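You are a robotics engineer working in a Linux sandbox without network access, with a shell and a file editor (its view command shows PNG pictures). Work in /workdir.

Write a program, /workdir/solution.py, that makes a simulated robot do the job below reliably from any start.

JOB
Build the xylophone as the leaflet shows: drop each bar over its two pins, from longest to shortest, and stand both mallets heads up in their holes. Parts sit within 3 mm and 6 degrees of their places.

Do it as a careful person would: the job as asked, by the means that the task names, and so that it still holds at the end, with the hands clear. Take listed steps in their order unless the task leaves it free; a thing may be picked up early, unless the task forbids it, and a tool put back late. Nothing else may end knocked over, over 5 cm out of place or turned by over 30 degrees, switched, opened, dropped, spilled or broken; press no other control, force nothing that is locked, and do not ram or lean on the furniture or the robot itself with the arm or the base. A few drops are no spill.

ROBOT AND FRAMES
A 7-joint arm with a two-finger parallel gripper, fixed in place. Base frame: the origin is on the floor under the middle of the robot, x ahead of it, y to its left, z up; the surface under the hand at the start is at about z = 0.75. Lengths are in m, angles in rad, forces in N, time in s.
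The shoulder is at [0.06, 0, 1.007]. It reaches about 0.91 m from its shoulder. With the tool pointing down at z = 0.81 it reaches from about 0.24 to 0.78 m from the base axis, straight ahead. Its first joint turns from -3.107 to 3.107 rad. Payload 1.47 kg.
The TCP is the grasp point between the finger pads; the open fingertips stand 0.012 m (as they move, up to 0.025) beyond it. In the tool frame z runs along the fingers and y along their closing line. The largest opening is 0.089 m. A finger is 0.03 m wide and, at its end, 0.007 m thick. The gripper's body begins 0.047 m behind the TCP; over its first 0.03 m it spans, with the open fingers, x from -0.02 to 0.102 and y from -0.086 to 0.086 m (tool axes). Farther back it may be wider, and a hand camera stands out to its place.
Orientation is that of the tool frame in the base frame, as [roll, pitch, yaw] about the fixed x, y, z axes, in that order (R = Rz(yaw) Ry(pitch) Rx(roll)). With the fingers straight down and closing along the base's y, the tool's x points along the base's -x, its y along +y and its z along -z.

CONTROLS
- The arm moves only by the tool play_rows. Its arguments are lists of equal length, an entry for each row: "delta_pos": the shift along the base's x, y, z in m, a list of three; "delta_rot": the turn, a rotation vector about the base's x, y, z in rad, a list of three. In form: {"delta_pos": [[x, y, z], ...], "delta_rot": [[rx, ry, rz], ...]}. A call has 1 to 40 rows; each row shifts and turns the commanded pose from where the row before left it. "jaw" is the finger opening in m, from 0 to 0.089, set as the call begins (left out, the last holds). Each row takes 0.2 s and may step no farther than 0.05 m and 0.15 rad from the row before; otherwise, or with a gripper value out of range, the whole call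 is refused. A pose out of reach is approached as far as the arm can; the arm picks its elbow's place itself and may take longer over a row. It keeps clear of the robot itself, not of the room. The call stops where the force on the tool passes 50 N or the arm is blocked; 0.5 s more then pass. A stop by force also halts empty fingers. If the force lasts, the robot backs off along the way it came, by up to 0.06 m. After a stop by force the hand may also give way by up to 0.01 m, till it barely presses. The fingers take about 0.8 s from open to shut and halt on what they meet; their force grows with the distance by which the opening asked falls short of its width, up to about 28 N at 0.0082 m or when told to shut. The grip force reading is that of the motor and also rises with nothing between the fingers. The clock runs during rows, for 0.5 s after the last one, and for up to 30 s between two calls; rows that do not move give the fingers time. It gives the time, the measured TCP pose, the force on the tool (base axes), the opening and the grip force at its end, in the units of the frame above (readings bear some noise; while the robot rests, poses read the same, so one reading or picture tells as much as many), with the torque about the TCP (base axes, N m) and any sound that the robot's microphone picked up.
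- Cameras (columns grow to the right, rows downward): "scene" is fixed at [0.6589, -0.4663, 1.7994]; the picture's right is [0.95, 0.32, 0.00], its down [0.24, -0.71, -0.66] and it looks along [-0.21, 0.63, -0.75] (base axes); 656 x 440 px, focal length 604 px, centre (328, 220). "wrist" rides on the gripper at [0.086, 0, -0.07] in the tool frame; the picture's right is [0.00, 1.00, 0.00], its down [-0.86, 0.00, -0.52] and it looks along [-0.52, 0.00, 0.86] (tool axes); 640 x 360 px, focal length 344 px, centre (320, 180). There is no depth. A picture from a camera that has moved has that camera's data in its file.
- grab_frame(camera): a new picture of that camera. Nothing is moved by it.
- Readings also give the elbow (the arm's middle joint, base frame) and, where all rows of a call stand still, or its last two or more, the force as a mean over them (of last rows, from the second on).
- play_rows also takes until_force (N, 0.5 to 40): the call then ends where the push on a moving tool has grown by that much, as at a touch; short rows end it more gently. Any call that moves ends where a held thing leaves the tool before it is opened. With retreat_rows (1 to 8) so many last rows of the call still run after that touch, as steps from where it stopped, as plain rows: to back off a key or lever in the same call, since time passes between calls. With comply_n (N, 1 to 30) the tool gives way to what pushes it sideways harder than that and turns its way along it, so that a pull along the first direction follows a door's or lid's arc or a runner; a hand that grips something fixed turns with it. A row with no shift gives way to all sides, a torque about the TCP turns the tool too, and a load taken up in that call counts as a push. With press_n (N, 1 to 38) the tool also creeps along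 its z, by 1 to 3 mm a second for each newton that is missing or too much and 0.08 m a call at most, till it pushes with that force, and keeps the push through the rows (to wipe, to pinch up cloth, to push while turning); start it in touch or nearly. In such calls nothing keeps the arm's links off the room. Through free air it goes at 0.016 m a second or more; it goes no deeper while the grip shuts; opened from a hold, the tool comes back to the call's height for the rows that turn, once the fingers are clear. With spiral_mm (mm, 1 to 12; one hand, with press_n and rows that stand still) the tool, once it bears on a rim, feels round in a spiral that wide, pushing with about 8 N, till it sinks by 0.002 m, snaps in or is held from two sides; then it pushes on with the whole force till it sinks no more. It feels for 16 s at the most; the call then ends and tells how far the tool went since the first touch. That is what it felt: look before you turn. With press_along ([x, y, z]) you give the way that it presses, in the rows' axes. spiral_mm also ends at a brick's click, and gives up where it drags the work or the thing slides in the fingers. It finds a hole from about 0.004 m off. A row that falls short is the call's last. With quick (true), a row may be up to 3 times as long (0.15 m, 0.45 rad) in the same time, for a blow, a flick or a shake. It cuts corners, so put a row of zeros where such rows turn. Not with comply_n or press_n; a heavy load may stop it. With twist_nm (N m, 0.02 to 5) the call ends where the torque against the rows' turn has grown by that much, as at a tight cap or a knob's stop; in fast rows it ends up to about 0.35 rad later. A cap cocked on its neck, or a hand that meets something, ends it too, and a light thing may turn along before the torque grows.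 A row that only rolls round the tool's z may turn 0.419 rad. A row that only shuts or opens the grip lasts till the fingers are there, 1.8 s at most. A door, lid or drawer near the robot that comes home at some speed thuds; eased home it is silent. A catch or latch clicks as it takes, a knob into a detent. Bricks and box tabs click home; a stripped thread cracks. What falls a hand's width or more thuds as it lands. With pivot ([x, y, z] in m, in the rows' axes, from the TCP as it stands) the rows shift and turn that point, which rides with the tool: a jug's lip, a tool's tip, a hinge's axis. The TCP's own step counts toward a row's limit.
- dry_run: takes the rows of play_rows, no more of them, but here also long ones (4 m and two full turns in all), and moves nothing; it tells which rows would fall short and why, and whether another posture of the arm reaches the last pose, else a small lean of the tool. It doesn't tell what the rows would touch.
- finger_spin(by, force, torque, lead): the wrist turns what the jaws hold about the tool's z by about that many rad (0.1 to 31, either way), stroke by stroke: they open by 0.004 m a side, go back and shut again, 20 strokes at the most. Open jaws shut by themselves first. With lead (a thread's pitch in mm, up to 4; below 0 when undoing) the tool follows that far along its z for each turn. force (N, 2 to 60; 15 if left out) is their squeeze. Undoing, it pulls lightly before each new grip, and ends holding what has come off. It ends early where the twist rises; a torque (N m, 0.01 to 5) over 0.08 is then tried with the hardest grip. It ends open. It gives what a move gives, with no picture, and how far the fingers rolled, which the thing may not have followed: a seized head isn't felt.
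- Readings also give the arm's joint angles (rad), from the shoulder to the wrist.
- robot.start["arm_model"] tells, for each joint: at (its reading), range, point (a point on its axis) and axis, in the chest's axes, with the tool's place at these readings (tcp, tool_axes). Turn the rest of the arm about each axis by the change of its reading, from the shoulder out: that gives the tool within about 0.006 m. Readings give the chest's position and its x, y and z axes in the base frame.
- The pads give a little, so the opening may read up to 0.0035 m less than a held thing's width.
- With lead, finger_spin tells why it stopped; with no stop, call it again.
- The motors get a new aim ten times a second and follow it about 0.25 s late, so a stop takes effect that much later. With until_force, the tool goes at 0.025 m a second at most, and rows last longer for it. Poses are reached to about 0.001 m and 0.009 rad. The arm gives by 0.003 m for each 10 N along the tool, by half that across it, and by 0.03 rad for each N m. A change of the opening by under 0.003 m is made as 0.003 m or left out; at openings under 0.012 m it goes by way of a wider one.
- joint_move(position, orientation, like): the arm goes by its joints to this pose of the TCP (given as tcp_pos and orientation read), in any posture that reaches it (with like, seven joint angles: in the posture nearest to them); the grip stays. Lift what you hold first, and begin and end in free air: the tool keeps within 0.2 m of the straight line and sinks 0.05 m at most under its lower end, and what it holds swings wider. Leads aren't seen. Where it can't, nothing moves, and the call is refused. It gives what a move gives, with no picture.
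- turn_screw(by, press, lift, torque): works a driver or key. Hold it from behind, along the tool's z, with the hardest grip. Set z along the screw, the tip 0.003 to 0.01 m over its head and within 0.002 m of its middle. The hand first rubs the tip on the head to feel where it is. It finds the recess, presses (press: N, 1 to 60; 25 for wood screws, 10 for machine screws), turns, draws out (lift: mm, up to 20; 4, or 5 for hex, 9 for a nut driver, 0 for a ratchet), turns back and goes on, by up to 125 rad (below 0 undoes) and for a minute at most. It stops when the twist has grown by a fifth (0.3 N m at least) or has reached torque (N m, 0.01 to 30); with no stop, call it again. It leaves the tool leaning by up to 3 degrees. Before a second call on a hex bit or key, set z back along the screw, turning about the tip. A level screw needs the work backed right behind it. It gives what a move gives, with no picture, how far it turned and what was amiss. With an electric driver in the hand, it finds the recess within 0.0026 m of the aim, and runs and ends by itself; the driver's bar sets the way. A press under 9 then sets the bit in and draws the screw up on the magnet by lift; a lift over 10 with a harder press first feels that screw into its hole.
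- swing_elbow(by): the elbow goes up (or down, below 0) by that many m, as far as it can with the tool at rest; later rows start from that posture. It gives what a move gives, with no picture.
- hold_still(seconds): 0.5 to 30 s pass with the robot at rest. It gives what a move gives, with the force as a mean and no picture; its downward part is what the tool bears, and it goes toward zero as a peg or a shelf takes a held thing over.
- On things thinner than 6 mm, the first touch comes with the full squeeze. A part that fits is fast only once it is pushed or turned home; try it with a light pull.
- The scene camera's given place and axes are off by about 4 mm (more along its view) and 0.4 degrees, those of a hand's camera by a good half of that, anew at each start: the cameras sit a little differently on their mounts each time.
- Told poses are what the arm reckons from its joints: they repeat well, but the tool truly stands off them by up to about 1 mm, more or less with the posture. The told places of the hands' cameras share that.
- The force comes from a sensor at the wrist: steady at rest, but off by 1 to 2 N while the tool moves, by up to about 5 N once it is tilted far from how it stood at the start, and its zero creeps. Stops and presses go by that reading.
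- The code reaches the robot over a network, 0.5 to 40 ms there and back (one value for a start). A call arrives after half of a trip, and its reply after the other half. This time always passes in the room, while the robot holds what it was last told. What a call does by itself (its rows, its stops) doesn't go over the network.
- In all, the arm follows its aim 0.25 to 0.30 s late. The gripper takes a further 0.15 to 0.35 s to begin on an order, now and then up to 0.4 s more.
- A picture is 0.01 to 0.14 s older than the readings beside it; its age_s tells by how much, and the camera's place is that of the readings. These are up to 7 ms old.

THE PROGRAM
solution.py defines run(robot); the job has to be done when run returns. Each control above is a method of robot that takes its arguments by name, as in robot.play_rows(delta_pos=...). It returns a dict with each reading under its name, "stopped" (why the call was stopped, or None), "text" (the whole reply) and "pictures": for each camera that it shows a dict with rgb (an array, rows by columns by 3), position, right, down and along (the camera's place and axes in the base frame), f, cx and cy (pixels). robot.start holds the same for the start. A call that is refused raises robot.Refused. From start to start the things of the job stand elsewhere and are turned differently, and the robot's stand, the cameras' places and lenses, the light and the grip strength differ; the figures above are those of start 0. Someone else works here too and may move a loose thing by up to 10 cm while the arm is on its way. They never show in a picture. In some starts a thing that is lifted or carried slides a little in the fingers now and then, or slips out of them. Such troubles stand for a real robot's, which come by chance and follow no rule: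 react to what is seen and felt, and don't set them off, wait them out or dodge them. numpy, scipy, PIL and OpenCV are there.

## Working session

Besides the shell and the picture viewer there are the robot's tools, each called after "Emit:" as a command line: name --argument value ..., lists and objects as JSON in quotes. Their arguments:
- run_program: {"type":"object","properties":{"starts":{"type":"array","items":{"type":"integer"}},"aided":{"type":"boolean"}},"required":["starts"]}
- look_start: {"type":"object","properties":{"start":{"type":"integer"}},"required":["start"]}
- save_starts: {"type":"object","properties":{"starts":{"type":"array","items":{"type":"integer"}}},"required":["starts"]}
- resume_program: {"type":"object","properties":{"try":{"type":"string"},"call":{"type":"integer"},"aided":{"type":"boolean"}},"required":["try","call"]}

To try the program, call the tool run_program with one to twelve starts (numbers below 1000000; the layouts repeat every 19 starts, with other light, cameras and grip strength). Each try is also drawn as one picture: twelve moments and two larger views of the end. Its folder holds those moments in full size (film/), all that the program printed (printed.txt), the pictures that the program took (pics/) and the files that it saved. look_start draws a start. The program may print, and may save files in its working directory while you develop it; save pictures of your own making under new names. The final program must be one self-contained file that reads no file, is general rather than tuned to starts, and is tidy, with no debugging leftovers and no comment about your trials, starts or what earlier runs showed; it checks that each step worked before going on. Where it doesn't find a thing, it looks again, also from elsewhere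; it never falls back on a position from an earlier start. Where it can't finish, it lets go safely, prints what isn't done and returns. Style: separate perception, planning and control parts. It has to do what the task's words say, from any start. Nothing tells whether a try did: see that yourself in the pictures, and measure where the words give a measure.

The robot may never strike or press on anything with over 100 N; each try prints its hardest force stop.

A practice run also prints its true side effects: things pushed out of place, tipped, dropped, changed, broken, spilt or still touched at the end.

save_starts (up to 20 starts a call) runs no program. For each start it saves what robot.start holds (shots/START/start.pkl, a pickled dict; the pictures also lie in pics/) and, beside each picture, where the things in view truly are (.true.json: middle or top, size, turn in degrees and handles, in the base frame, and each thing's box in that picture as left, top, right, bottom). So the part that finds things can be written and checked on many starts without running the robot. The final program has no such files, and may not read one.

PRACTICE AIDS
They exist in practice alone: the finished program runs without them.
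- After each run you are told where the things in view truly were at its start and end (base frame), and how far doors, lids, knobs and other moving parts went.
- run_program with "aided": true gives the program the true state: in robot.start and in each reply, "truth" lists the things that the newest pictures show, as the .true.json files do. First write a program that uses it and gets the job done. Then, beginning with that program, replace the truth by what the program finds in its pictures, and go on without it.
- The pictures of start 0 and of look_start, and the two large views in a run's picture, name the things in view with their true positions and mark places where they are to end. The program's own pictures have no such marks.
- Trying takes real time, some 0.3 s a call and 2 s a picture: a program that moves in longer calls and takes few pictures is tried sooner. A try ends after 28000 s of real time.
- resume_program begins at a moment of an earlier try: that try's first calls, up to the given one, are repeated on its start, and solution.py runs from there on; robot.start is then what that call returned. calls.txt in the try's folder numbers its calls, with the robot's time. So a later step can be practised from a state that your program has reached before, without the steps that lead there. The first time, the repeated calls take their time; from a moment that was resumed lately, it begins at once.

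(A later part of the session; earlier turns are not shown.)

View /tmp/c.png

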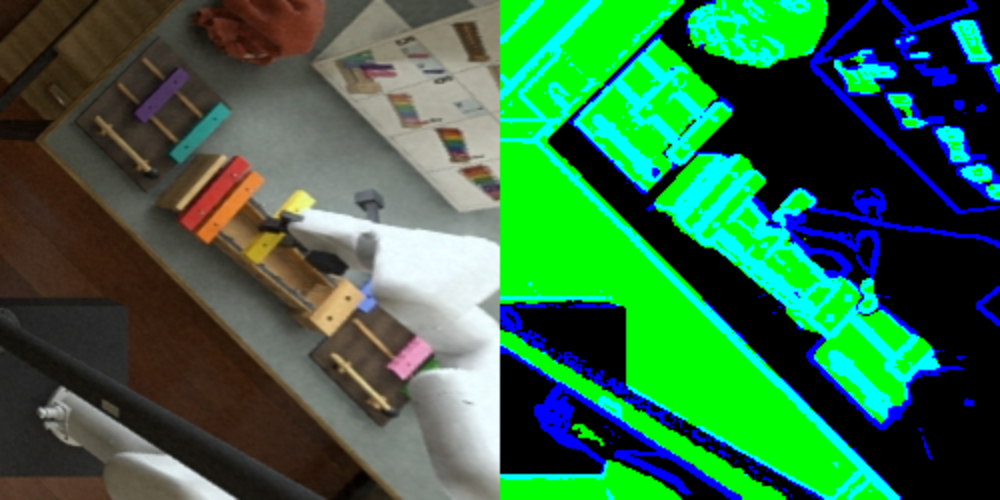

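```bash
cd /workdir && wc -l src/*.py && cat src/a_geo.py && cat dev/build.py
```

```text
  295 src/a_geo.py
  496 src/b_see.py
  262 src/c_plan.py
  105 src/d_ctl.py
  420 src/e_job.py
 1578 total
"""Builds the xylophone: eight bars over their pins, longest first, then both mallets.

The parts of this file: geometry, models of the things, perception, planning,
control and the job itself. Lengths are in m, angles in rad, forces in N.
"""
import itertools
from collections import namedtuple

import cv2
import numpy as np
from scipy.spatial.transform import Rotation

# =============================================================================
# Geometry
# =============================================================================

X, Y, Z = np.eye(3)


def unit(v):
    return v / (np.linalg.norm(v, axis=-1, keepdims=True) + 1e-12)


def turn(vector):
    """The matrix of a rotation vector."""
    return Rotation.from_rotvec(vector).as_matrix()


def turn_vector(matrix):
    return Rotation.from_matrix(matrix).as_rotvec()


def wrap(angle):
    return (angle + np.pi) % (2 * np.pi) - np.pi


def heading(v):
    return np.arctan2(v[1], v[0])


def axes_along(x, up=Z):
    """Axes whose x is the given direction and whose z is as near to `up` as can be."""
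    x = unit(x)
    y = unit(np.cross(up, x))
    return np.column_stack([x, y, np.cross(x, y)])


def tool_axes(yaw, pitch=0.0, roll=0.0):
    """Fingers down, camera toward `yaw`; a positive pitch swings the fingers that way."""
    return turn(yaw * Z) @ turn(np.pi * X) @ turn(pitch * Y) @ turn(roll * X)


def tool_angles(axes):
    """The yaw, pitch and roll that tool_axes takes."""
    yaw, pitch, roll = Rotation.from_matrix(turn(np.pi * X) @ axes).as_euler("ZYX")
    return np.array([-yaw, pitch, roll])


class Pose:
    """Axes R and origin t of one frame in another."""

    def __init__(self, R=np.eye(3), t=(0.0, 0.0, 0.0)):
        self.R, self.t = np.asarray(R, float), np.asarray(t, float)

    def __matmul__(self, other):
        return Pose(self.R @ other.R, self.place(other.t))

    def inverse(self):
        return Pose(self.R.T, -self.t @ self.R)

    def place(self, points):
        return np.asarray(points) @ self.R.T + self.t

    def local(self, points):
        return (np.asarray(points) - self.t) @ self.R

    def shifted(self, shift):
        return Pose(self.R, self.t + shift)

    def nudged(self, step):
        """Shifted by step[:3] and turned by step[3:], both in its own axes."""
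        return self @ Pose(turn(step[3:]), step[:3])

    def offset(self, other):
        """The step that nudges this pose onto the other."""
        return np.r_[self.local(other.t), turn_vector(self.R.T @ other.R)]

    @property
    def tilt(self):
        return np.arccos(min(1.0, abs(self.R[2, 2])))


class Box:
    """A solid between two corners that are given in the axes of a pose."""

    def __init__(self, low, high, pose=Pose()):
        self.pose = pose @ Pose(t=np.add(low, high) / 2)
        self.half = np.abs(np.subtract(high, low)) / 2

    def at(self, pose):
        return Box(-self.half, self.half, pose @ self.pose)

    def grown(self, margin):
        return Box(-self.half - margin, self.half + margin, self.pose)

    def distance(self, points):
        """How far the points lie outside; below zero inside."""
        beyond = np.abs(self.pose.local(points)) - self.half
        return np.linalg.norm(np.maximum(beyond, 0), axis=-1) + np.minimum(beyond.max(-1), 0)

    def hides(self, eye, points):
        start = self.pose.local(eye)
        way = self.pose.local(points) - start + 1e-12
        first, second = (-self.half - start) / way, (self.half - start) / way
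        enter, leave = np.minimum(first, second).max(-1), np.maximum(first, second).min(-1)
        return (enter < leave) & (enter < 0.99) & (leave > 0)

    def points(self, spacing):
        """A grid of points over its faces."""
        grid = itertools.product(*(np.linspace(-1, 1, 2 + int(2 * h / spacing)) for h in self.half))
        return self.pose.place([self.half * p for p in grid if np.abs(p).max() == 1])


# =============================================================================
# Models of the things
# =============================================================================

TABLE_Z = 0.75

# Outline samples: where they lie, which way the edge runs, the way from the darker to the
# brighter side (zero where that is open), and the part of the thing that they belong to.
Edges = namedtuple("Edges", "point along brighter part")


def line_edges(part, start, end, brighter=(0, 0, 0), spacing=0.005):
    start, end = np.asarray(start, float), np.asarray(end, float)
    count = max(2, int(np.linalg.norm(end - start) / spacing))
    share = (np.arange(count)[:, None] + 0.5) / count
    return Edges(start + share * (end - start), np.tile(unit(end - start), (count, 1)),
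                 np.tile(brighter, (count, 1)), np.full(count, part))


def ring_edges(part, centre, radius, dark_inside=False, axes=np.eye(3), span=np.pi, count=20):
    angle = (np.arange(count)[:, None] + 0.5) / count * 2 * span - span
    out = np.cos(angle) * axes[:, 0] + np.sin(angle) * axes[:, 1]
    return Edges(centre + radius * out, np.cross(axes[:, 2], out), out * dark_inside,
                 np.full(count, part))


def join(pieces):
    return Edges(*(np.concatenate(column) for column in zip(*pieces)))


class Bar:
    """Origin in the middle of the top face, x along the bar, z up."""

    WIDTH, THICKNESS, HOLE_RADIUS = 0.028, 0.012, 0.0031

    def __init__(self, colour, hue, length):
        self.name, self.hue, self.length = colour + " bar", hue, length
        self.node = 0.276 * length
        self.holes = np.array([-self.node * X, self.node * X])
        self.solids = [Box((-length / 2, -self.WIDTH / 2, -self.THICKNESS),
                           (length / 2, self.WIDTH / 2, 0))]
        self.screens = []

    def edges(self, eye):
        pieces = [ring_edges("hole", hole, self.HOLE_RADIUS) for hole in self.holes]
        half = np.array([self.length, self.WIDTH, 0]) / 2
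        for part, out, along in (("side", Y, X), ("side", -Y, X), ("end", X, Y), ("end", -X, Y)):
            middle, run = half * out, (half - 0.002) * along
            slant = unit(eye - middle) @ out
            depths = [0.0] if slant < 0 else [1.0] if slant < 0.2 else [0.0, 1.0]
            for depth in depths:
                edge = middle - depth * self.THICKNESS * Z
                pieces.append(line_edges(part, edge - run, edge + run, spacing=0.004))
        return join(pieces)


class Mallet:
    """Origin at the tip of the shaft, x from the head to the tip."""

    name = "mallet"
    LENGTH, SHAFT_RADIUS, HEAD_RADIUS, TIP_RADIUS = 0.170, 0.005, 0.012, 0.003
    SHAFT = LENGTH - 2 * HEAD_RADIUS
    HEAD = -(LENGTH - HEAD_RADIUS) * X
    solids = [Box((-SHAFT, -SHAFT_RADIUS, -SHAFT_RADIUS), (0, SHAFT_RADIUS, SHAFT_RADIUS)),
              Box(HEAD - HEAD_RADIUS, HEAD + HEAD_RADIUS)]
    screens = []

    def edges(self, eye):
        across = unit(np.cross(X, eye))
        pieces = [line_edges("shaft", side - 0.005 * X, side - (self.SHAFT - 0.004) * X, spacing=0.003)
                  for side in (self.SHAFT_RADIUS * across, -self.SHAFT_RADIUS * across)]
        rim = np.cross(across, X) * np.sign(-eye[0])
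        pieces.append(ring_edges("tip", 0 * X, self.TIP_RADIUS, span=0.8, count=8,
                                 axes=np.column_stack([rim, np.cross(X, rim), X])))
        sight = unit(eye - self.HEAD)
        pieces.append(ring_edges("head", self.HEAD, self.HEAD_RADIUS, span=2.4, count=24,
                                 axes=axes_along(np.cross(sight, np.cross(sight, X)), sight)))
        return join(pieces)


BARS = [Bar(colour, hue, 0.170 - 0.007 * k) for k, (colour, hue) in enumerate(
    [("red", 3), ("orange", 24), ("yellow", 46), ("green", 109),
     ("teal", 175), ("blue", 224), ("purple", 279), ("pink", 338)])]
MALLET = Mallet()


class Frame:
    """Origin on the table under its middle, x toward the mallets' block, z up."""

    name = "frame"
    FIRST_PIN, PIN_PITCH, PIN_RADIUS, PIN_TOP = -0.1595, 0.040, 0.0019, 0.065
    FELT_BOTTOM, FELT_TOP, FELT_HALF_WIDTH = 0.0424, 0.045, 0.0048
    BLOCK = (0.1455, 0.1975, 0.052, 0.048)       # from x, to x, half width, top
    PLATE = (-0.1955, -0.1855, 0.0673, 0.0545)
    SOCKET_X, SOCKET_Y, SOCKET_RADIUS, SOCKET_DEPTH = 0.1745, 0.026, 0.00565, 0.036

    def __init__(self):
        self.sockets = [np.array([self.SOCKET_X, y, self.BLOCK[3]])
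                        for y in (-self.SOCKET_Y, self.SOCKET_Y)]
        self.pins = [self.seat(bar).place(hole) * (1, 1, 0) for bar in BARS for hole in bar.holes]
        self.screens = [Box((x0, -half, 0), (x1, half, top)) for x0, x1, half, top in (self.BLOCK, self.PLATE)]
        self.solids = self.screens + [Box(pin - self.PIN_RADIUS, pin + self.PIN_RADIUS + 0.063 * Z)
                                      for pin in self.pins]
        for side in (-1, 1):
            start, end = self.rail(side, self.PLATE[1]), self.rail(side, self.BLOCK[0])
            self.solids.append(Box((0, -0.0065, 0), (np.linalg.norm(end - start), 0.0065, self.FELT_TOP),
                                   Pose(axes_along(end - start), start)))

    def seat(self, bar):
        """The pose of a bar that lies over its pins."""
        x = self.FIRST_PIN + self.PIN_PITCH * BARS.index(bar)
        return Pose(turn(np.pi / 2 * Z), (x, 0, self.FELT_TOP + bar.THICKNESS))

    def stand(self, socket):
        """The pose of a mallet that stands in a socket."""
        return Pose(turn(np.pi / 2 * Y), self.sockets[socket] - self.SOCKET_DEPTH * Z)

    def rail(self, side, x):
        """The point on the table under the middle line of a rail."""
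        narrowing = (BARS[1].node - BARS[0].node) / self.PIN_PITCH
        return np.array([x, side * (BARS[0].node + narrowing * (x - self.FIRST_PIN)), 0])

    def edges(self, eye):
        pieces = [ring_edges("socket", socket, self.SOCKET_RADIUS, True) for socket in self.sockets]
        for part, (x0, x1, half, top) in (("block", self.BLOCK), ("plate", self.PLATE)):
            corners = np.array([(x0, -half, top), (x1, -half, top), (x1, half, top), (x0, half, top)])
            for start, end in zip(corners, np.roll(corners, 1, axis=0)):
                trim = 0.003 * unit(end - start)
                pieces.append(line_edges(part, start + trim, end - trim, spacing=0.004))
        for side, out in itertools.product((-1, 1), repeat=2):
            start, end = (self.rail(side, x) + out * self.FELT_HALF_WIDTH * Y for x in (-0.178, 0.138))
            faces_eye = np.cross(end - start, eye - start)[2] * out > 0
            height = (self.FELT_BOTTOM if faces_eye else self.FELT_TOP) * Z
            pieces.append(line_edges("felt", start + height, end + height, out * Y, spacing=0.006))
        for pin in self.pins:
            across = self.PIN_RADIUS * unit(np.cross(Z, eye - pin))
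            pieces += [line_edges("pin", foot + 0.047 * Z, foot + 0.061 * Z, spacing=0.0034)
                       for foot in (pin - across, pin + across)]
        return join(pieces)


FRAME = Frame()


class Hand:
    """The gripper's shape in the tool frame."""

    OPEN, FINGER_THICKNESS = 0.089, 0.007
    CAMERA = Pose(np.column_stack([Y, unit(np.array([-0.86, 0, -0.52])), unit(np.array([-0.52, 0, 0.86]))]),
                  (0.086, 0, -0.07))
    BODY = [Box((-0.02, -0.06, -0.08), (0.03, 0.06, -0.047)),
            Box((-0.06, -0.06, -0.26), (0.05, 0.06, -0.09)),
            Box((0.06, -0.02, -0.11), (0.102, 0.02, -0.055))]

    @staticmethod
    def tip(jaw):
        """How far the fingertips stand beyond the TCP."""
        return np.interp(jaw, (0.028, 0.04, 0.06, 0.089), (0.025, 0.024, 0.021, 0.012))

    @classmethod
    def fingers(cls, jaw):
        tip = cls.tip(jaw)
        steps = ((cls.FINGER_THICKNESS, tip, tip - 0.018), (0.012, tip - 0.018, tip - 0.038),
                 (0.026, tip - 0.038, -0.047))
        return [Box((-0.015, side * jaw / 2, z0), (0.015, side * (jaw / 2 + thickness), z1))
                for side in (-1, 1) for thickness, z0, z1 in steps]


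def solids_at(model, pose):
    return [box.at(pose) for box in model.solids]


import glob,sys,re
src=''.join(open(f).read() for f in sorted(glob.glob('/workdir/src/[a-e]_*.py')))
if '--exp' in sys.argv: src+=open(sys.argv[-1]).read()
if '--log' in sys.argv or '--exp' in sys.argv: src+=open('/workdir/dev/devtail.py').read()
else: src=re.sub(r'^ *note\(.*\n','',src,flags=re.M)
open('/workdir/solution.py','w').write(src); compile(src,'s','exec'); print(len(src.split('\n')),'lines')
```

```bash
cd /workdir && cat src/b_see.py
```

```text
# =============================================================================
# Perception
# =============================================================================

class View:
    """A picture, its camera's pose, and the solids that are known to be in the way."""

    def __init__(self, picture, screens=(), mount_error=Pose()):
        self.image = np.asarray(picture["rgb"], np.float32)
        axes = np.column_stack([picture["right"], picture["down"], picture["along"]])
        self.told = Pose(Rotation.from_matrix(axes).as_matrix(), picture["position"])
        self.camera = self.told @ mount_error
        self.focal = picture["f"]
        self.centre = np.array([picture["cx"], picture["cy"]]) - 0.5
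        self.screens = list(screens)

    def project(self, points):
        seen = self.camera.local(points)
        return self.centre + self.focal * seen[..., :2] / np.maximum(seen[..., 2:], 1e-3)

    def ray(self, pixel):
        return unit(self.camera.R @ np.r_[(pixel - self.centre) / self.focal, 1.0])

    def at_height(self, point, z):
        """The point at height z that looks the same as this one."""
        way = point - self.camera.t
        return self.camera.t + way * (z - self.camera.t[2]) / way[..., 2:]

    def shows(self, points, screens=(), border=3):
        pixels = self.project(points)
        shown = ((pixels > border) & (pixels < np.array(self.image.shape[1::-1]) - 1 - border)).all(-1)
        for box in itertools.chain(self.screens, screens):
            shown[shown] = ~box.hides(self.camera.t, points[shown])
        return shown

    def colours(self, pixels):
        grid = pixels.reshape(len(pixels), -1, 2).astype(np.float32)
        colours = cv2.remap(self.image, grid, None, cv2.INTER_LINEAR, borderMode=cv2.BORDER_REPLICATE)
        return colours.reshape(*pixels.shape[:-1], 3)


class TopView:
    """A picture redrawn from above, as if all in it lay at one height."""

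    def __init__(self, view, z, cell, centre, radius):
        self.z, self.cell = z, cell
        self.corner = np.asarray(centre[:2]) - radius
        rows, columns = np.indices((int(2 * radius / cell),) * 2)
        points = self.point(np.stack([columns, rows], -1))
        self.image = view.colours(view.project(points))
        self.valid = view.shows(points, border=0)

    def point(self, cells):
        places = self.corner + self.cell * np.asarray(cells)
        return np.concatenate([places, np.full_like(places[..., :1], self.z)], -1)

    def peaks(self, score, apart, count):
        """The (column, row) of the highest peaks that lie at least so far apart."""
        score, found = score.copy(), []
        while len(found) < count and score.max() > 0:
            found.append(cv2.minMaxLoc(score)[3])
            cv2.circle(score, found[-1], int(apart / self.cell), 0, -1)
        return found

    def match(self, terms, size, turns, apart, count, full_circle=True):
        """The best (score, pose) of a pattern, which is given as (map, region, weight) terms.

        A region tells from x and y in the pattern's axes what belongs to it; the score is
        the weighted sum of the maps' means over their regions.
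        """
        span = self.cell * np.arange(-int(size / self.cell), int(size / self.cell) + 1)
        east, north = np.meshgrid(span, span)
        maps = {id(values): values for values, _, _ in terms}
        best, best_yaw = np.zeros((2,) + self.valid.shape, np.float32)
        for yaw in np.arange(turns) * (2 * np.pi if full_circle else np.pi) / turns:
            x, y = east * np.cos(yaw) + north * np.sin(yaw), north * np.cos(yaw) - east * np.sin(yaw)
            kernels = dict.fromkeys(maps, 0)
            for values, region, weight in terms:
                inside = region(x, y)
                kernels[id(values)] += weight * inside / max(1, inside.sum())
            score = sum(cv2.filter2D(maps[key], -1, np.float32(kernels[key])) for key in maps)
            best_yaw[score > best] = yaw
            best = np.maximum(best, score)
        return [(best[row, column], Pose(turn(best_yaw[row, column] * Z), self.point((column, row))))
                for column, row in self.peaks(best, apart, count)]

    def masked(self, values, unseen=0.0):
        return np.where(self.valid, values, unseen).astype(np.float32)

    def lightness(self):
        light = np.log(self.image[..., :2].mean(-1) + 30)
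        return self.masked(light, np.median(light))


def hue_and_saturation(colours):
    hsv = cv2.cvtColor(np.float32(colours).reshape(-1, 1, 3) / 255, cv2.COLOR_RGB2HSV)
    hsv = hsv.reshape(np.shape(colours))
    return hsv[..., 0], hsv[..., 1]


def hue_gap(hue, other):
    return np.abs((hue - other + 180) % 360 - 180)


def ramp(values, low, high):
    return np.clip((values - low) / (high - low), 0, 1)


def warmth(colours):
    return (colours[..., 0] - colours[..., 2]) / (colours.sum(-1) + 30)


def triangulate(views, points):
    """Where the sight lines through the points meet, and by how much they miss it."""
    across = [np.eye(3) - np.outer(way, way)
              for way in (unit(point - view.camera.t) for view, point in zip(views, points))]
    meeting = np.linalg.solve(sum(across), sum(a @ view.camera.t for a, view in zip(across, views)))
    return meeting, max(np.linalg.norm(a @ (meeting - view.camera.t)) for a, view in zip(across, views))


# ---- fitting a model's outline to the edges in pictures ----

EdgeMatch = namedtuple("EdgeMatch", "point normal miss found part")
EDGE_CONTRAST = 5.0        # grey levels a pixel
EDGE_NOISE = 1.5           # pixels; it allows for errors that neighbouring samples share


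def match_edges(view, model, pose, reach):
    """For each visible outline sample, how many pixels off the nearest clear edge lies."""
    edges = model.edges(pose.local(view.camera.t))
    shown = view.shows(pose.place(edges.point), [box.at(pose) for box in model.screens])
    local, along, brighter, part = (column[shown] for column in edges)
    if not shown.any():
        return EdgeMatch(local, np.zeros((0, 2)), np.zeros(0), np.zeros(0, bool), part)
    pixels = view.project(pose.place(local))
    run = unit(view.project(pose.place(local + 1e-4 * along)) - pixels)
    normal = run[:, ::-1] * (1, -1)
    sign = np.sign(((view.project(pose.place(local + 1e-4 * brighter)) - pixels) * normal).sum(1))

    steps = np.arange(-reach - 1, reach + 1.1, 0.5)
    line = pixels[:, None] + steps[:, None] * normal[:, None]
    profile = np.mean([view.colours(line + k * run[:, None]) for k in (-1, 0, 1)], axis=0)
    slope = profile[:, 2:] - profile[:, :-2]
    strength = np.linalg.norm(slope, axis=2) / np.sqrt(3)
    strength[slope[..., 0] * sign[:, None] < 0] = 0
    before, here, after = strength[:, :-2], strength[:, 1:-1], strength[:, 2:]
    peak = (here > before) & (here >= after) & (here > EDGE_CONTRAST)
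    merit = peak * np.sqrt(here) * np.exp(-(steps[2:-2] / reach) ** 2)
    best = np.arange(len(pixels)), merit.argmax(1)
    fine = 0.25 * (after[best] - before[best]) / np.maximum(2 * here[best] - before[best] - after[best], 1e-6)
    return EdgeMatch(local, normal, steps[2:-2][best[1]] + np.clip(fine, -0.25, 0.25), peak[best], part)


def edge_equations(view, model, pose, reach):
    """Weighted linear equations for a step of the pose (6 unknowns) and of the camera (6 more)."""
    match = match_edges(view, model, pose, reach)
    seen = view.camera.local(pose.place(match.point))
    pull = view.focal / seen[:, 2:] * np.c_[match.normal, -(match.normal * seen[:, :2]).sum(1) / seen[:, 2]]
    pull_local = pull @ view.camera.R.T @ pose.R
    rows = np.c_[pull_local, np.cross(match.point, pull_local), -pull, -np.cross(seen, pull), match.miss]
    weight = match.found / np.sqrt(1 + (match.miss / (0.3 * reach)) ** 2) / EDGE_NOISE
    return rows * weight[:, None]


def fit_pose(model, pose, views, spread, reaches=(6, 4, 3, 2, 2), anchor=None):
    """The pose whose outline fits the views; it is drawn to the anchor within `spread`."""
    anchor, prior = anchor or pose, np.diag(1 / np.asarray(spread))
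    for reach in reaches:
        rows = np.vstack([edge_equations(view, model, pose, reach) for view in views])
        step = np.linalg.lstsq(np.vstack([rows[:, :6], prior]),
                               np.r_[rows[:, 12], prior @ pose.offset(anchor)], rcond=None)[0]
        pose = pose.nudged(step)
    return pose


def support(model, pose, views, tolerance=1.0):
    """For each part in view, and for "all", the share of its outline that lies on an edge."""
    matches = [match_edges(view, model, pose, 2) for view in views]
    good = np.concatenate([match.found & (np.abs(match.miss) < tolerance) for match in matches])
    part = np.concatenate([match.part for match in matches])
    shares = {name: good[part == name].mean() for name in set(part) if (part == name).sum() >= 6}
    return {**shares, "all": good.sum() / max(len(good), 30)}


# ---- the frame ----

ON_TABLE = (0.02, 0.02, 0.0006, 0.002, 0.002, 0.1)


def level(pose):
    """The same place and heading, flat on the table."""
    return Pose(turn(heading(pose.R[:, 0]) * Z), (pose.t[0], pose.t[1], TABLE_Z))


def frame_guesses(view, centre, radius, seated):
    """Poses at which warm wood and grey felt lie as in the frame, the best first."""
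    top = TopView(view, TABLE_Z + FRAME.BLOCK[3], 0.003, centre, radius)
    wood = top.masked(ramp(warmth(top.image), 0.04, 0.16) * (hue_gap(hue_and_saturation(top.image)[0], 38) < 24), 0.4)
    pins = [FRAME.seat(bar).t[0] for bar in seated]

    def off_rail(x, y):
        return np.abs(y) - np.interp(x, (-0.2, 0.2), [FRAME.rail(1, end)[1] for end in (-0.2, 0.2)])

    def bare(x):
        return (x > FRAME.PLATE[1]) & (x < FRAME.BLOCK[0]) & (x > max(pins, default=-1) + 0.016)

    def on(x, y, part, margin=0.0):
        return (x > part[0] - margin) & (x < part[1] + margin) & (np.abs(y) < part[2] + margin)

    def socket(x, y):
        return np.hypot(x - FRAME.SOCKET_X, np.abs(y) - FRAME.SOCKET_Y) < FRAME.SOCKET_RADIUS

    def around(x, y):
        body = on(x, y, FRAME.BLOCK, 0.004) | on(x, y, FRAME.PLATE, 0.004) | (np.abs(x) < 0.19) & (off_rail(x, y) < 0.01)
        return (np.abs(x) < 0.22) & (np.abs(y) < 0.09) & ~body

    def felt(x, y):
        return bare(x) & (np.abs(off_rail(x, y)) < 0.004)

    light = top.lightness()
    terms = [(wood, lambda x, y: bare(x) & (off_rail(x, y) < -0.008), 1.0),
             (wood, lambda x, y: on(x, y, FRAME.BLOCK), 0.4),
             (wood, felt, -0.7), (wood, around, -0.7),
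             (light, lambda x, y: on(x, y, FRAME.BLOCK), 1.6), (light, socket, -1.0),
             (light, lambda x, y: on(x, y, FRAME.PLATE), 0.6),
             (light, felt, -0.6), (light, around, -0.6)]
    return [level(pose) for _, pose in top.match(terms, 0.24, 120, 0.02, 6)]


def fit_frame(guess, views, reaches=(8, 6, 4, 3, 2, 2)):
    return fit_pose(FRAME, guess, views, ON_TABLE, reaches, anchor=level(guess))


def fit_mount(frame, mount_error, views):
    """The frame's pose, the wrist camera's error on its mount, and how well they fit the views.

    At the end each view gets a small error of its own, as the arm stands a little off its readings.
    """
    errors = [mount_error] + [Pose()] * len(views)
    for reach, slack in ((8, 0.1), (6, 0.1), (4, 0.1), (3, 0.5), (2, 1), (2, 1), (2, 1)):
        spread = np.r_[0.02, 0.02, 0.0002, 0.001, 0.001, 0.1, [0.003] * 3, [0.004] * 3,
                       slack * np.tile([0.0004] * 3 + [0.0015] * 3, len(views))]
        wanted = np.concatenate([frame.offset(level(frame))] + [error.offset(Pose()) for error in errors])
        blocks = [np.c_[np.diag(1 / spread), wanted / spread]]
        for view, own_error, own in zip(views, errors[1:], np.eye(len(views))):
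            view.camera = view.told @ errors[0] @ own_error
            rows = edge_equations(view, FRAME, frame, reach)
            blocks.append(np.c_[rows[:, :12], np.kron(own, rows[:, 6:12]), rows[:, 12]])
        rows = np.vstack(blocks)
        steps = np.linalg.lstsq(rows[:, :-1], rows[:, -1], rcond=None)[0].reshape(-1, 6)
        frame, *errors = (pose.nudged(step) for pose, step in zip([frame] + errors, steps))
    return frame, errors[0], np.mean([support(FRAME, frame, [view], 0.7)["all"] for view in views])


def calibrate_mount(frame, views):
    """The best of the fits that begin with the camera at several depths on its mount."""
    return max((fit_mount(frame, Pose(t=depth * Z), views) for depth in np.arange(-0.006, 0.0061, 0.002)),
               key=lambda fit: fit[2])


# ---- bars ----

LYING_Z = TABLE_Z + 0.024       # about the height of things that lie on their boards
LOOSE = (0.01, 0.01, 0.01, 0.5, 0.3, 0.3)


def bar_guesses(view, bar, centre, radius):
    """Poses of strips with this bar's colour and size, the best first; for far views."""
    top = TopView(view, LYING_Z, 0.004, centre, radius)
    slack = 14 if hue_gap(bar.hue, 35) < 15 else 26      # orange and yellow are close to wood
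    like = top.masked(ramp(hue_gap(hue_and_saturation(top.image)[0], bar.hue), slack, slack / 3)
                      * ramp(np.ptp(top.image, axis=-1), 15, 90))

    def within(x, y, margin):
        return (np.abs(x) < bar.length / 2 + margin) & (np.abs(y) < bar.WIDTH / 2 + margin)

    terms = [(like, lambda x, y: within(x, y, -0.002), 1.0),
             (like, lambda x, y: within(x, y, 0.03) & ~within(x, y, 0.012), -1.5)]
    return [pose for score, pose in top.match(terms, 0.115, 24, 0.07, 3, full_circle=False) if score > 0.12]


def find_holes(view, centre, radius):
    """Small spots that differ from a plain surround: their places and that surround's colours."""
    top = TopView(view, LYING_Z, 0.001, centre, radius)
    smooth = cv2.GaussianBlur(top.image, None, 1.2)
    ring = np.array([np.roll(smooth, (round(7 * np.sin(a)), round(7 * np.cos(a))), (0, 1))
                     for a in np.arange(8) * np.pi / 4])
    surround = ring.mean(0)
    contrast = np.linalg.norm(smooth - surround, axis=-1)
    unevenness = np.linalg.norm(ring - surround, axis=-1).max(0)
    score = top.masked((contrast - unevenness - 8) / (np.linalg.norm(surround, axis=-1) + 40) - 0.05)
    holes = []
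    for column, row in top.peaks(score * (hue_and_saturation(surround)[1] > 0.06), 0.008, 40):
        rows, columns = np.mgrid[row - 5:row + 6, column - 5:column + 6].clip(0, len(score) - 1)
        weight = np.linalg.norm(smooth[rows, columns] - surround[row, column], axis=-1)
        weight = ramp(weight / weight.max(), 0.35, 0.6)
        middle = np.average(columns, weights=weight), np.average(rows, weights=weight)
        holes.append((top.point(middle), surround[row, column]))
    return holes


def hole_pairs(view, holes, bar):
    """The pairs of holes that may be this bar's, the likeliest first."""
    mine = [point for point, colour in holes if hue_gap(hue_and_saturation(colour)[0], bar.hue) < 22]
    pairs = []
    for first, second in itertools.combinations(mine, 2):
        stretch = np.linalg.norm(second - first) / (2 * bar.node)
        if not 0.75 < stretch < 1.45:
            continue
        line = first + np.r_[-0.22, np.linspace(0.15, 0.85, 9), 1.22][:, None] * (second - first)
        line = line[view.shows(line)]
        hue = hue_and_saturation(view.colours(view.project(line)))[0] if len(line) > 5 else np.full(1, np.nan)
        gaps = np.sort(hue_gap(hue, bar.hue))
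        if gaps[-3:][0] < 22:
            pairs.append((gaps.mean() / 10 + abs(stretch - 1) / 0.15, np.array([first, second])))
    return [pair for _, pair in sorted(pairs, key=lambda scored: scored[0])[:3]]


def pose_from_holes(pair):
    return Pose(axes_along(pair[1] - pair[0]), pair.mean(0))


def fit_bar(bar, guess, views):
    """The bar's pose and how well it fits; of the guess, only the line of the holes counts."""
    rolled = [guess.nudged(np.r_[0, 0, 0, roll, 0, 0]) for roll in np.radians(np.arange(-54, 55, 6))]
    rolled.sort(key=lambda pose: -support(bar, pose, views, 1.6)["all"])
    fits = [fit_pose(bar, pose, views, LOOSE, (3, 3, 2, 2)) for pose in [guess] + rolled[:2]]
    return max(((pose, support(bar, pose, views)["all"]) for pose in fits), key=lambda fit: fit[1])


def bar_from_two_views(bar, views, holes):
    """The bar's pose, or None unless both views show it at the same place and in its true size."""
    best, best_support = None, 0.55
    for first, second in itertools.product(*(hole_pairs(v, h, bar) for v, h in zip(views, holes))):
        if (first[1] - first[0]) @ (second[1] - second[0]) < 0:
            second = second[::-1]
        points, misses = zip(*(triangulate(views, seen) for seen in zip(first, second)))
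        if max(misses) < 0.0015 and abs(np.linalg.norm(points[1] - points[0]) - 2 * bar.node) < 0.003:
            pose, share = fit_bar(bar, pose_from_holes(np.array(points)), views)
            if share > best_support:
                best, best_support = pose, share
    return best


# ---- mallets ----

ROUND = (0.01, 0.01, 0.01, 1e-4, 0.3, 0.3)


def mallet_guesses(view, centre, radius, cell):
    """Poses of pale sticks with a dark ball at one end, the best first."""
    top = TopView(view, LYING_Z, cell, centre, radius)
    light = top.lightness()
    hue, saturation = hue_and_saturation(top.image)
    wood = top.masked((hue_gap(hue, 42) < 22) * ramp(saturation, 0.08, 0.2) * ramp(saturation, 0.75, 0.6)
                      * ramp(top.image[..., 0], 70, 120))
    black = top.masked(ramp(top.image.max(-1), 150, 60) * ramp(warmth(top.image), 0.09, 0.03))
    middle = MALLET.LENGTH / 2

    def beside(x, y, side, near, far):
        return (x < middle - 0.004) & (x > middle - MALLET.SHAFT) & (side * y >= near) & (side * y < far)

    def head(x, y):
        return np.hypot(x - middle - MALLET.HEAD[0], y) < 0.009

    def shaft(x, y):
        return beside(x, y, 1, -0.0035, 0.0035)

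    def past_tip(x, y):
        return (np.abs(x - middle - 0.009) < 0.005) & (np.abs(y) < 0.004)

    terms = [(light, shaft, 1.6), (light, head, -0.4), (light, past_tip, -0.2),
             (wood, shaft, 0.6), (wood, head, -0.3), (black, head, 0.6), (black, shaft, -0.6)]
    for side in (-1, 1):
        flank = lambda x, y, side=side: beside(x, y, side, 0.008, 0.016)
        terms += [(light, flank, -0.5), (wood, flank, -0.2)]
    return [pose.nudged(np.r_[middle, 0, 0, 0, 0, 0])
            for score, pose in top.match(terms, 0.105, 120, 0.025, 6) if score > 0.9]


def mallet_fits(pose, views):
    shares = support(MALLET, pose, views, 1.3)
    return shares.get("shaft", 0) > 0.6 and shares.get("head", 0) > 0.3 and shares.get("tip", 0) > 0.3


def mallets_in(view, centre, radius):
    """The mallets that a near view shows; their heights are rough."""
    fits = [fit_pose(MALLET, guess, [view], (0.01, 0.01, 0.003, 1e-4, 0.04, 0.3), (7, 5, 4, 3, 2, 2))
            for guess in mallet_guesses(view, centre, radius, 0.002)]
    return [pose for pose in fits if mallet_fits(pose, [view])]


def mallet_from_two_views(views, sightings):
    """A mallet's pose, or None unless both views show it at the same place."""
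    for pair in itertools.product(*sightings):
        (tip, head), misses = zip(*(triangulate(views, [pose.place(point) for pose in pair])
                                    for point in (0 * X, MALLET.HEAD)))
        if max(misses) < 0.003 and abs(np.linalg.norm(tip - head) + MALLET.HEAD[0]) < 0.008:
            pose = fit_pose(MALLET, Pose(axes_along(tip - head), tip), views, ROUND, (4, 3, 2, 2))
            if mallet_fits(pose, views):
                return pose
    return None


# ---- what the hand holds, and what lies near where it is expected ----

def search_pose(model, expected, views, steps, spread):
    """Fits from the best few of the poses that the steps lead to; gives the pose and its support."""
    def merit(pose, tolerance):
        shares = support(model, pose, views, tolerance)
        return np.mean(list(shares.values()))

    starts = sorted((expected.nudged(step) for step in steps), key=lambda pose: -merit(pose, 2.0))
    fits = [fit_pose(model, pose, views, spread, (6, 4, 3, 2, 2)) for pose in starts[:6]]
    best = max(fits, key=lambda pose: merit(pose, 0.8))
    return best, support(model, best, views)


def pad_slides(pivot, along, across, tilts):
    """The steps by which a thing may have slid and swung between the pads."""
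    for x, z, pitch in itertools.product(along, across, tilts):
        yield np.r_[np.array([x, 0, z]) + pivot - turn(pitch * Y) @ pivot, 0, pitch, 0]


def held_bar(bar, expected, view, tool):
    """The pose of the bar between the fingers, or None."""
    def sure(shares):
        return shares.get("hole", 0) > 0.55 and shares.get("side", 0) > 0.55

    spread = (0.004, 0.002, 0.002, 0.01, 0.06, 0.03)
    pose = fit_pose(bar, expected, [view], spread, (8, 6, 4, 3, 2, 2))
    if sure(support(bar, pose, [view])):
        return pose
    steps = pad_slides(expected.local(tool.place(0.02 * Z)), np.arange(-0.024, 0.025, 0.002),
                       (-0.005, -0.0025, 0, 0.0025), np.arange(-0.36, 0.37, 0.06))
    pose, shares = search_pose(bar, expected, [view], steps, spread)
    return pose if sure(shares) else None


def held_mallet(expected, view, tool):
    """The pose of the mallet between the fingers, or None."""
    def sure(shares):
        return shares.get("tip", 0) > 0.5 and shares.get("shaft", 0) > 0.5

    pose = fit_pose(MALLET, expected, [view], (0.002, 0.002, 0.001, 1e-4, 0.012, 0.02), (5, 4, 3, 2, 2))
    if sure(support(MALLET, pose, [view])):
        return pose
    steps = pad_slides(expected.local(tool.place(0.012 * Z)), np.arange(-0.02, 0.021, 0.0015),
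                       (0,), np.arange(-0.4, 0.41, 0.05))
    pose, shares = search_pose(MALLET, expected, [view], steps, (0.005, 0.002, 0.005, 1e-4, 0.06, 0.02))
    return pose if sure(shares) else None


def with_tip_at_height(mallet, view, z):
    """The held mallet's pose once a touch has told the height of its tip."""
    scale = (z - view.camera.t[2]) / (mallet.t[2] - view.camera.t[2])
    tip = view.camera.t + scale * (mallet.t - view.camera.t)
    return Pose(mallet.R, tip)


def bar_is_seated(bar, frame, view):
    seat = frame @ FRAME.seat(bar)
    pose = fit_pose(bar, seat, [view], (0.003, 0.003, 0.003, 0.02, 0.05, 0.05), (5, 4, 3, 2, 2))
    offset = seat.offset(pose)
    return (support(bar, pose, [view]).get("side", 0) > 0.5 and np.linalg.norm(offset[:3]) < 0.0028
            and np.linalg.norm(offset[3:]) < 0.06)


def mallet_stands(socket, frame, view):
    stand = frame @ FRAME.stand(socket)
    pose = fit_pose(MALLET, stand, [view], (0.004, 0.001, 0.001, 1e-4, 0.03, 0.03), (12, 8, 5, 3, 2, 2))
    offset = stand.offset(pose)
    shares = support(MALLET, pose, [view], 1.3)
    return (shares.get("shaft", 0) > 0.45 and shares.get("head", 0) > 0.3
            and np.linalg.norm(offset[:3]) < 0.003 and np.linalg.norm(offset[3:]) < 0.09)


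def clear_places(view, frame, near):
    """Level poses on bare table with room for a bar and the fingers, the nearest first."""
    top = TopView(view, TABLE_Z, 0.004, near, 0.3)
    image = cv2.GaussianBlur(top.image, None, 0.8)
    tint = image / (image.sum(-1, keepdims=True) + 1)
    grey = top.valid & (hue_and_saturation(image)[1] < 0.25) & (image.max(-1) > 50)
    if not grey.any():
        return []
    outline = cv2.morphologyEx(top.lightness(), cv2.MORPH_GRADIENT, np.ones((3, 3))) > 0.22
    busy = top.masked(outline | (np.abs(tint - np.median(tint[grey], axis=0)).sum(-1) > 0.07), 1.0)
    points = top.point(np.stack(np.indices(busy.shape)[::-1], -1))
    radius = np.linalg.norm(points[..., :2], axis=-1)
    busy[(radius < 0.33) | (radius > 0.75) | (np.linalg.norm(points - frame.t, axis=-1) > 0.45)] = 1
    nearness = top.masked(1 - np.linalg.norm(points[..., :2] - near[:2], axis=-1))
    terms = [(nearness, lambda x, y: np.hypot(x, y) < 0.01, 1.0),
             (busy, lambda x, y: (np.abs(x) < 0.1) & (np.abs(y) < 0.04), -12.0)]
    return [pose for score, pose in top.match(terms, 0.11, 12, 0.05, 4, full_circle=False) if score > 0.55]
```

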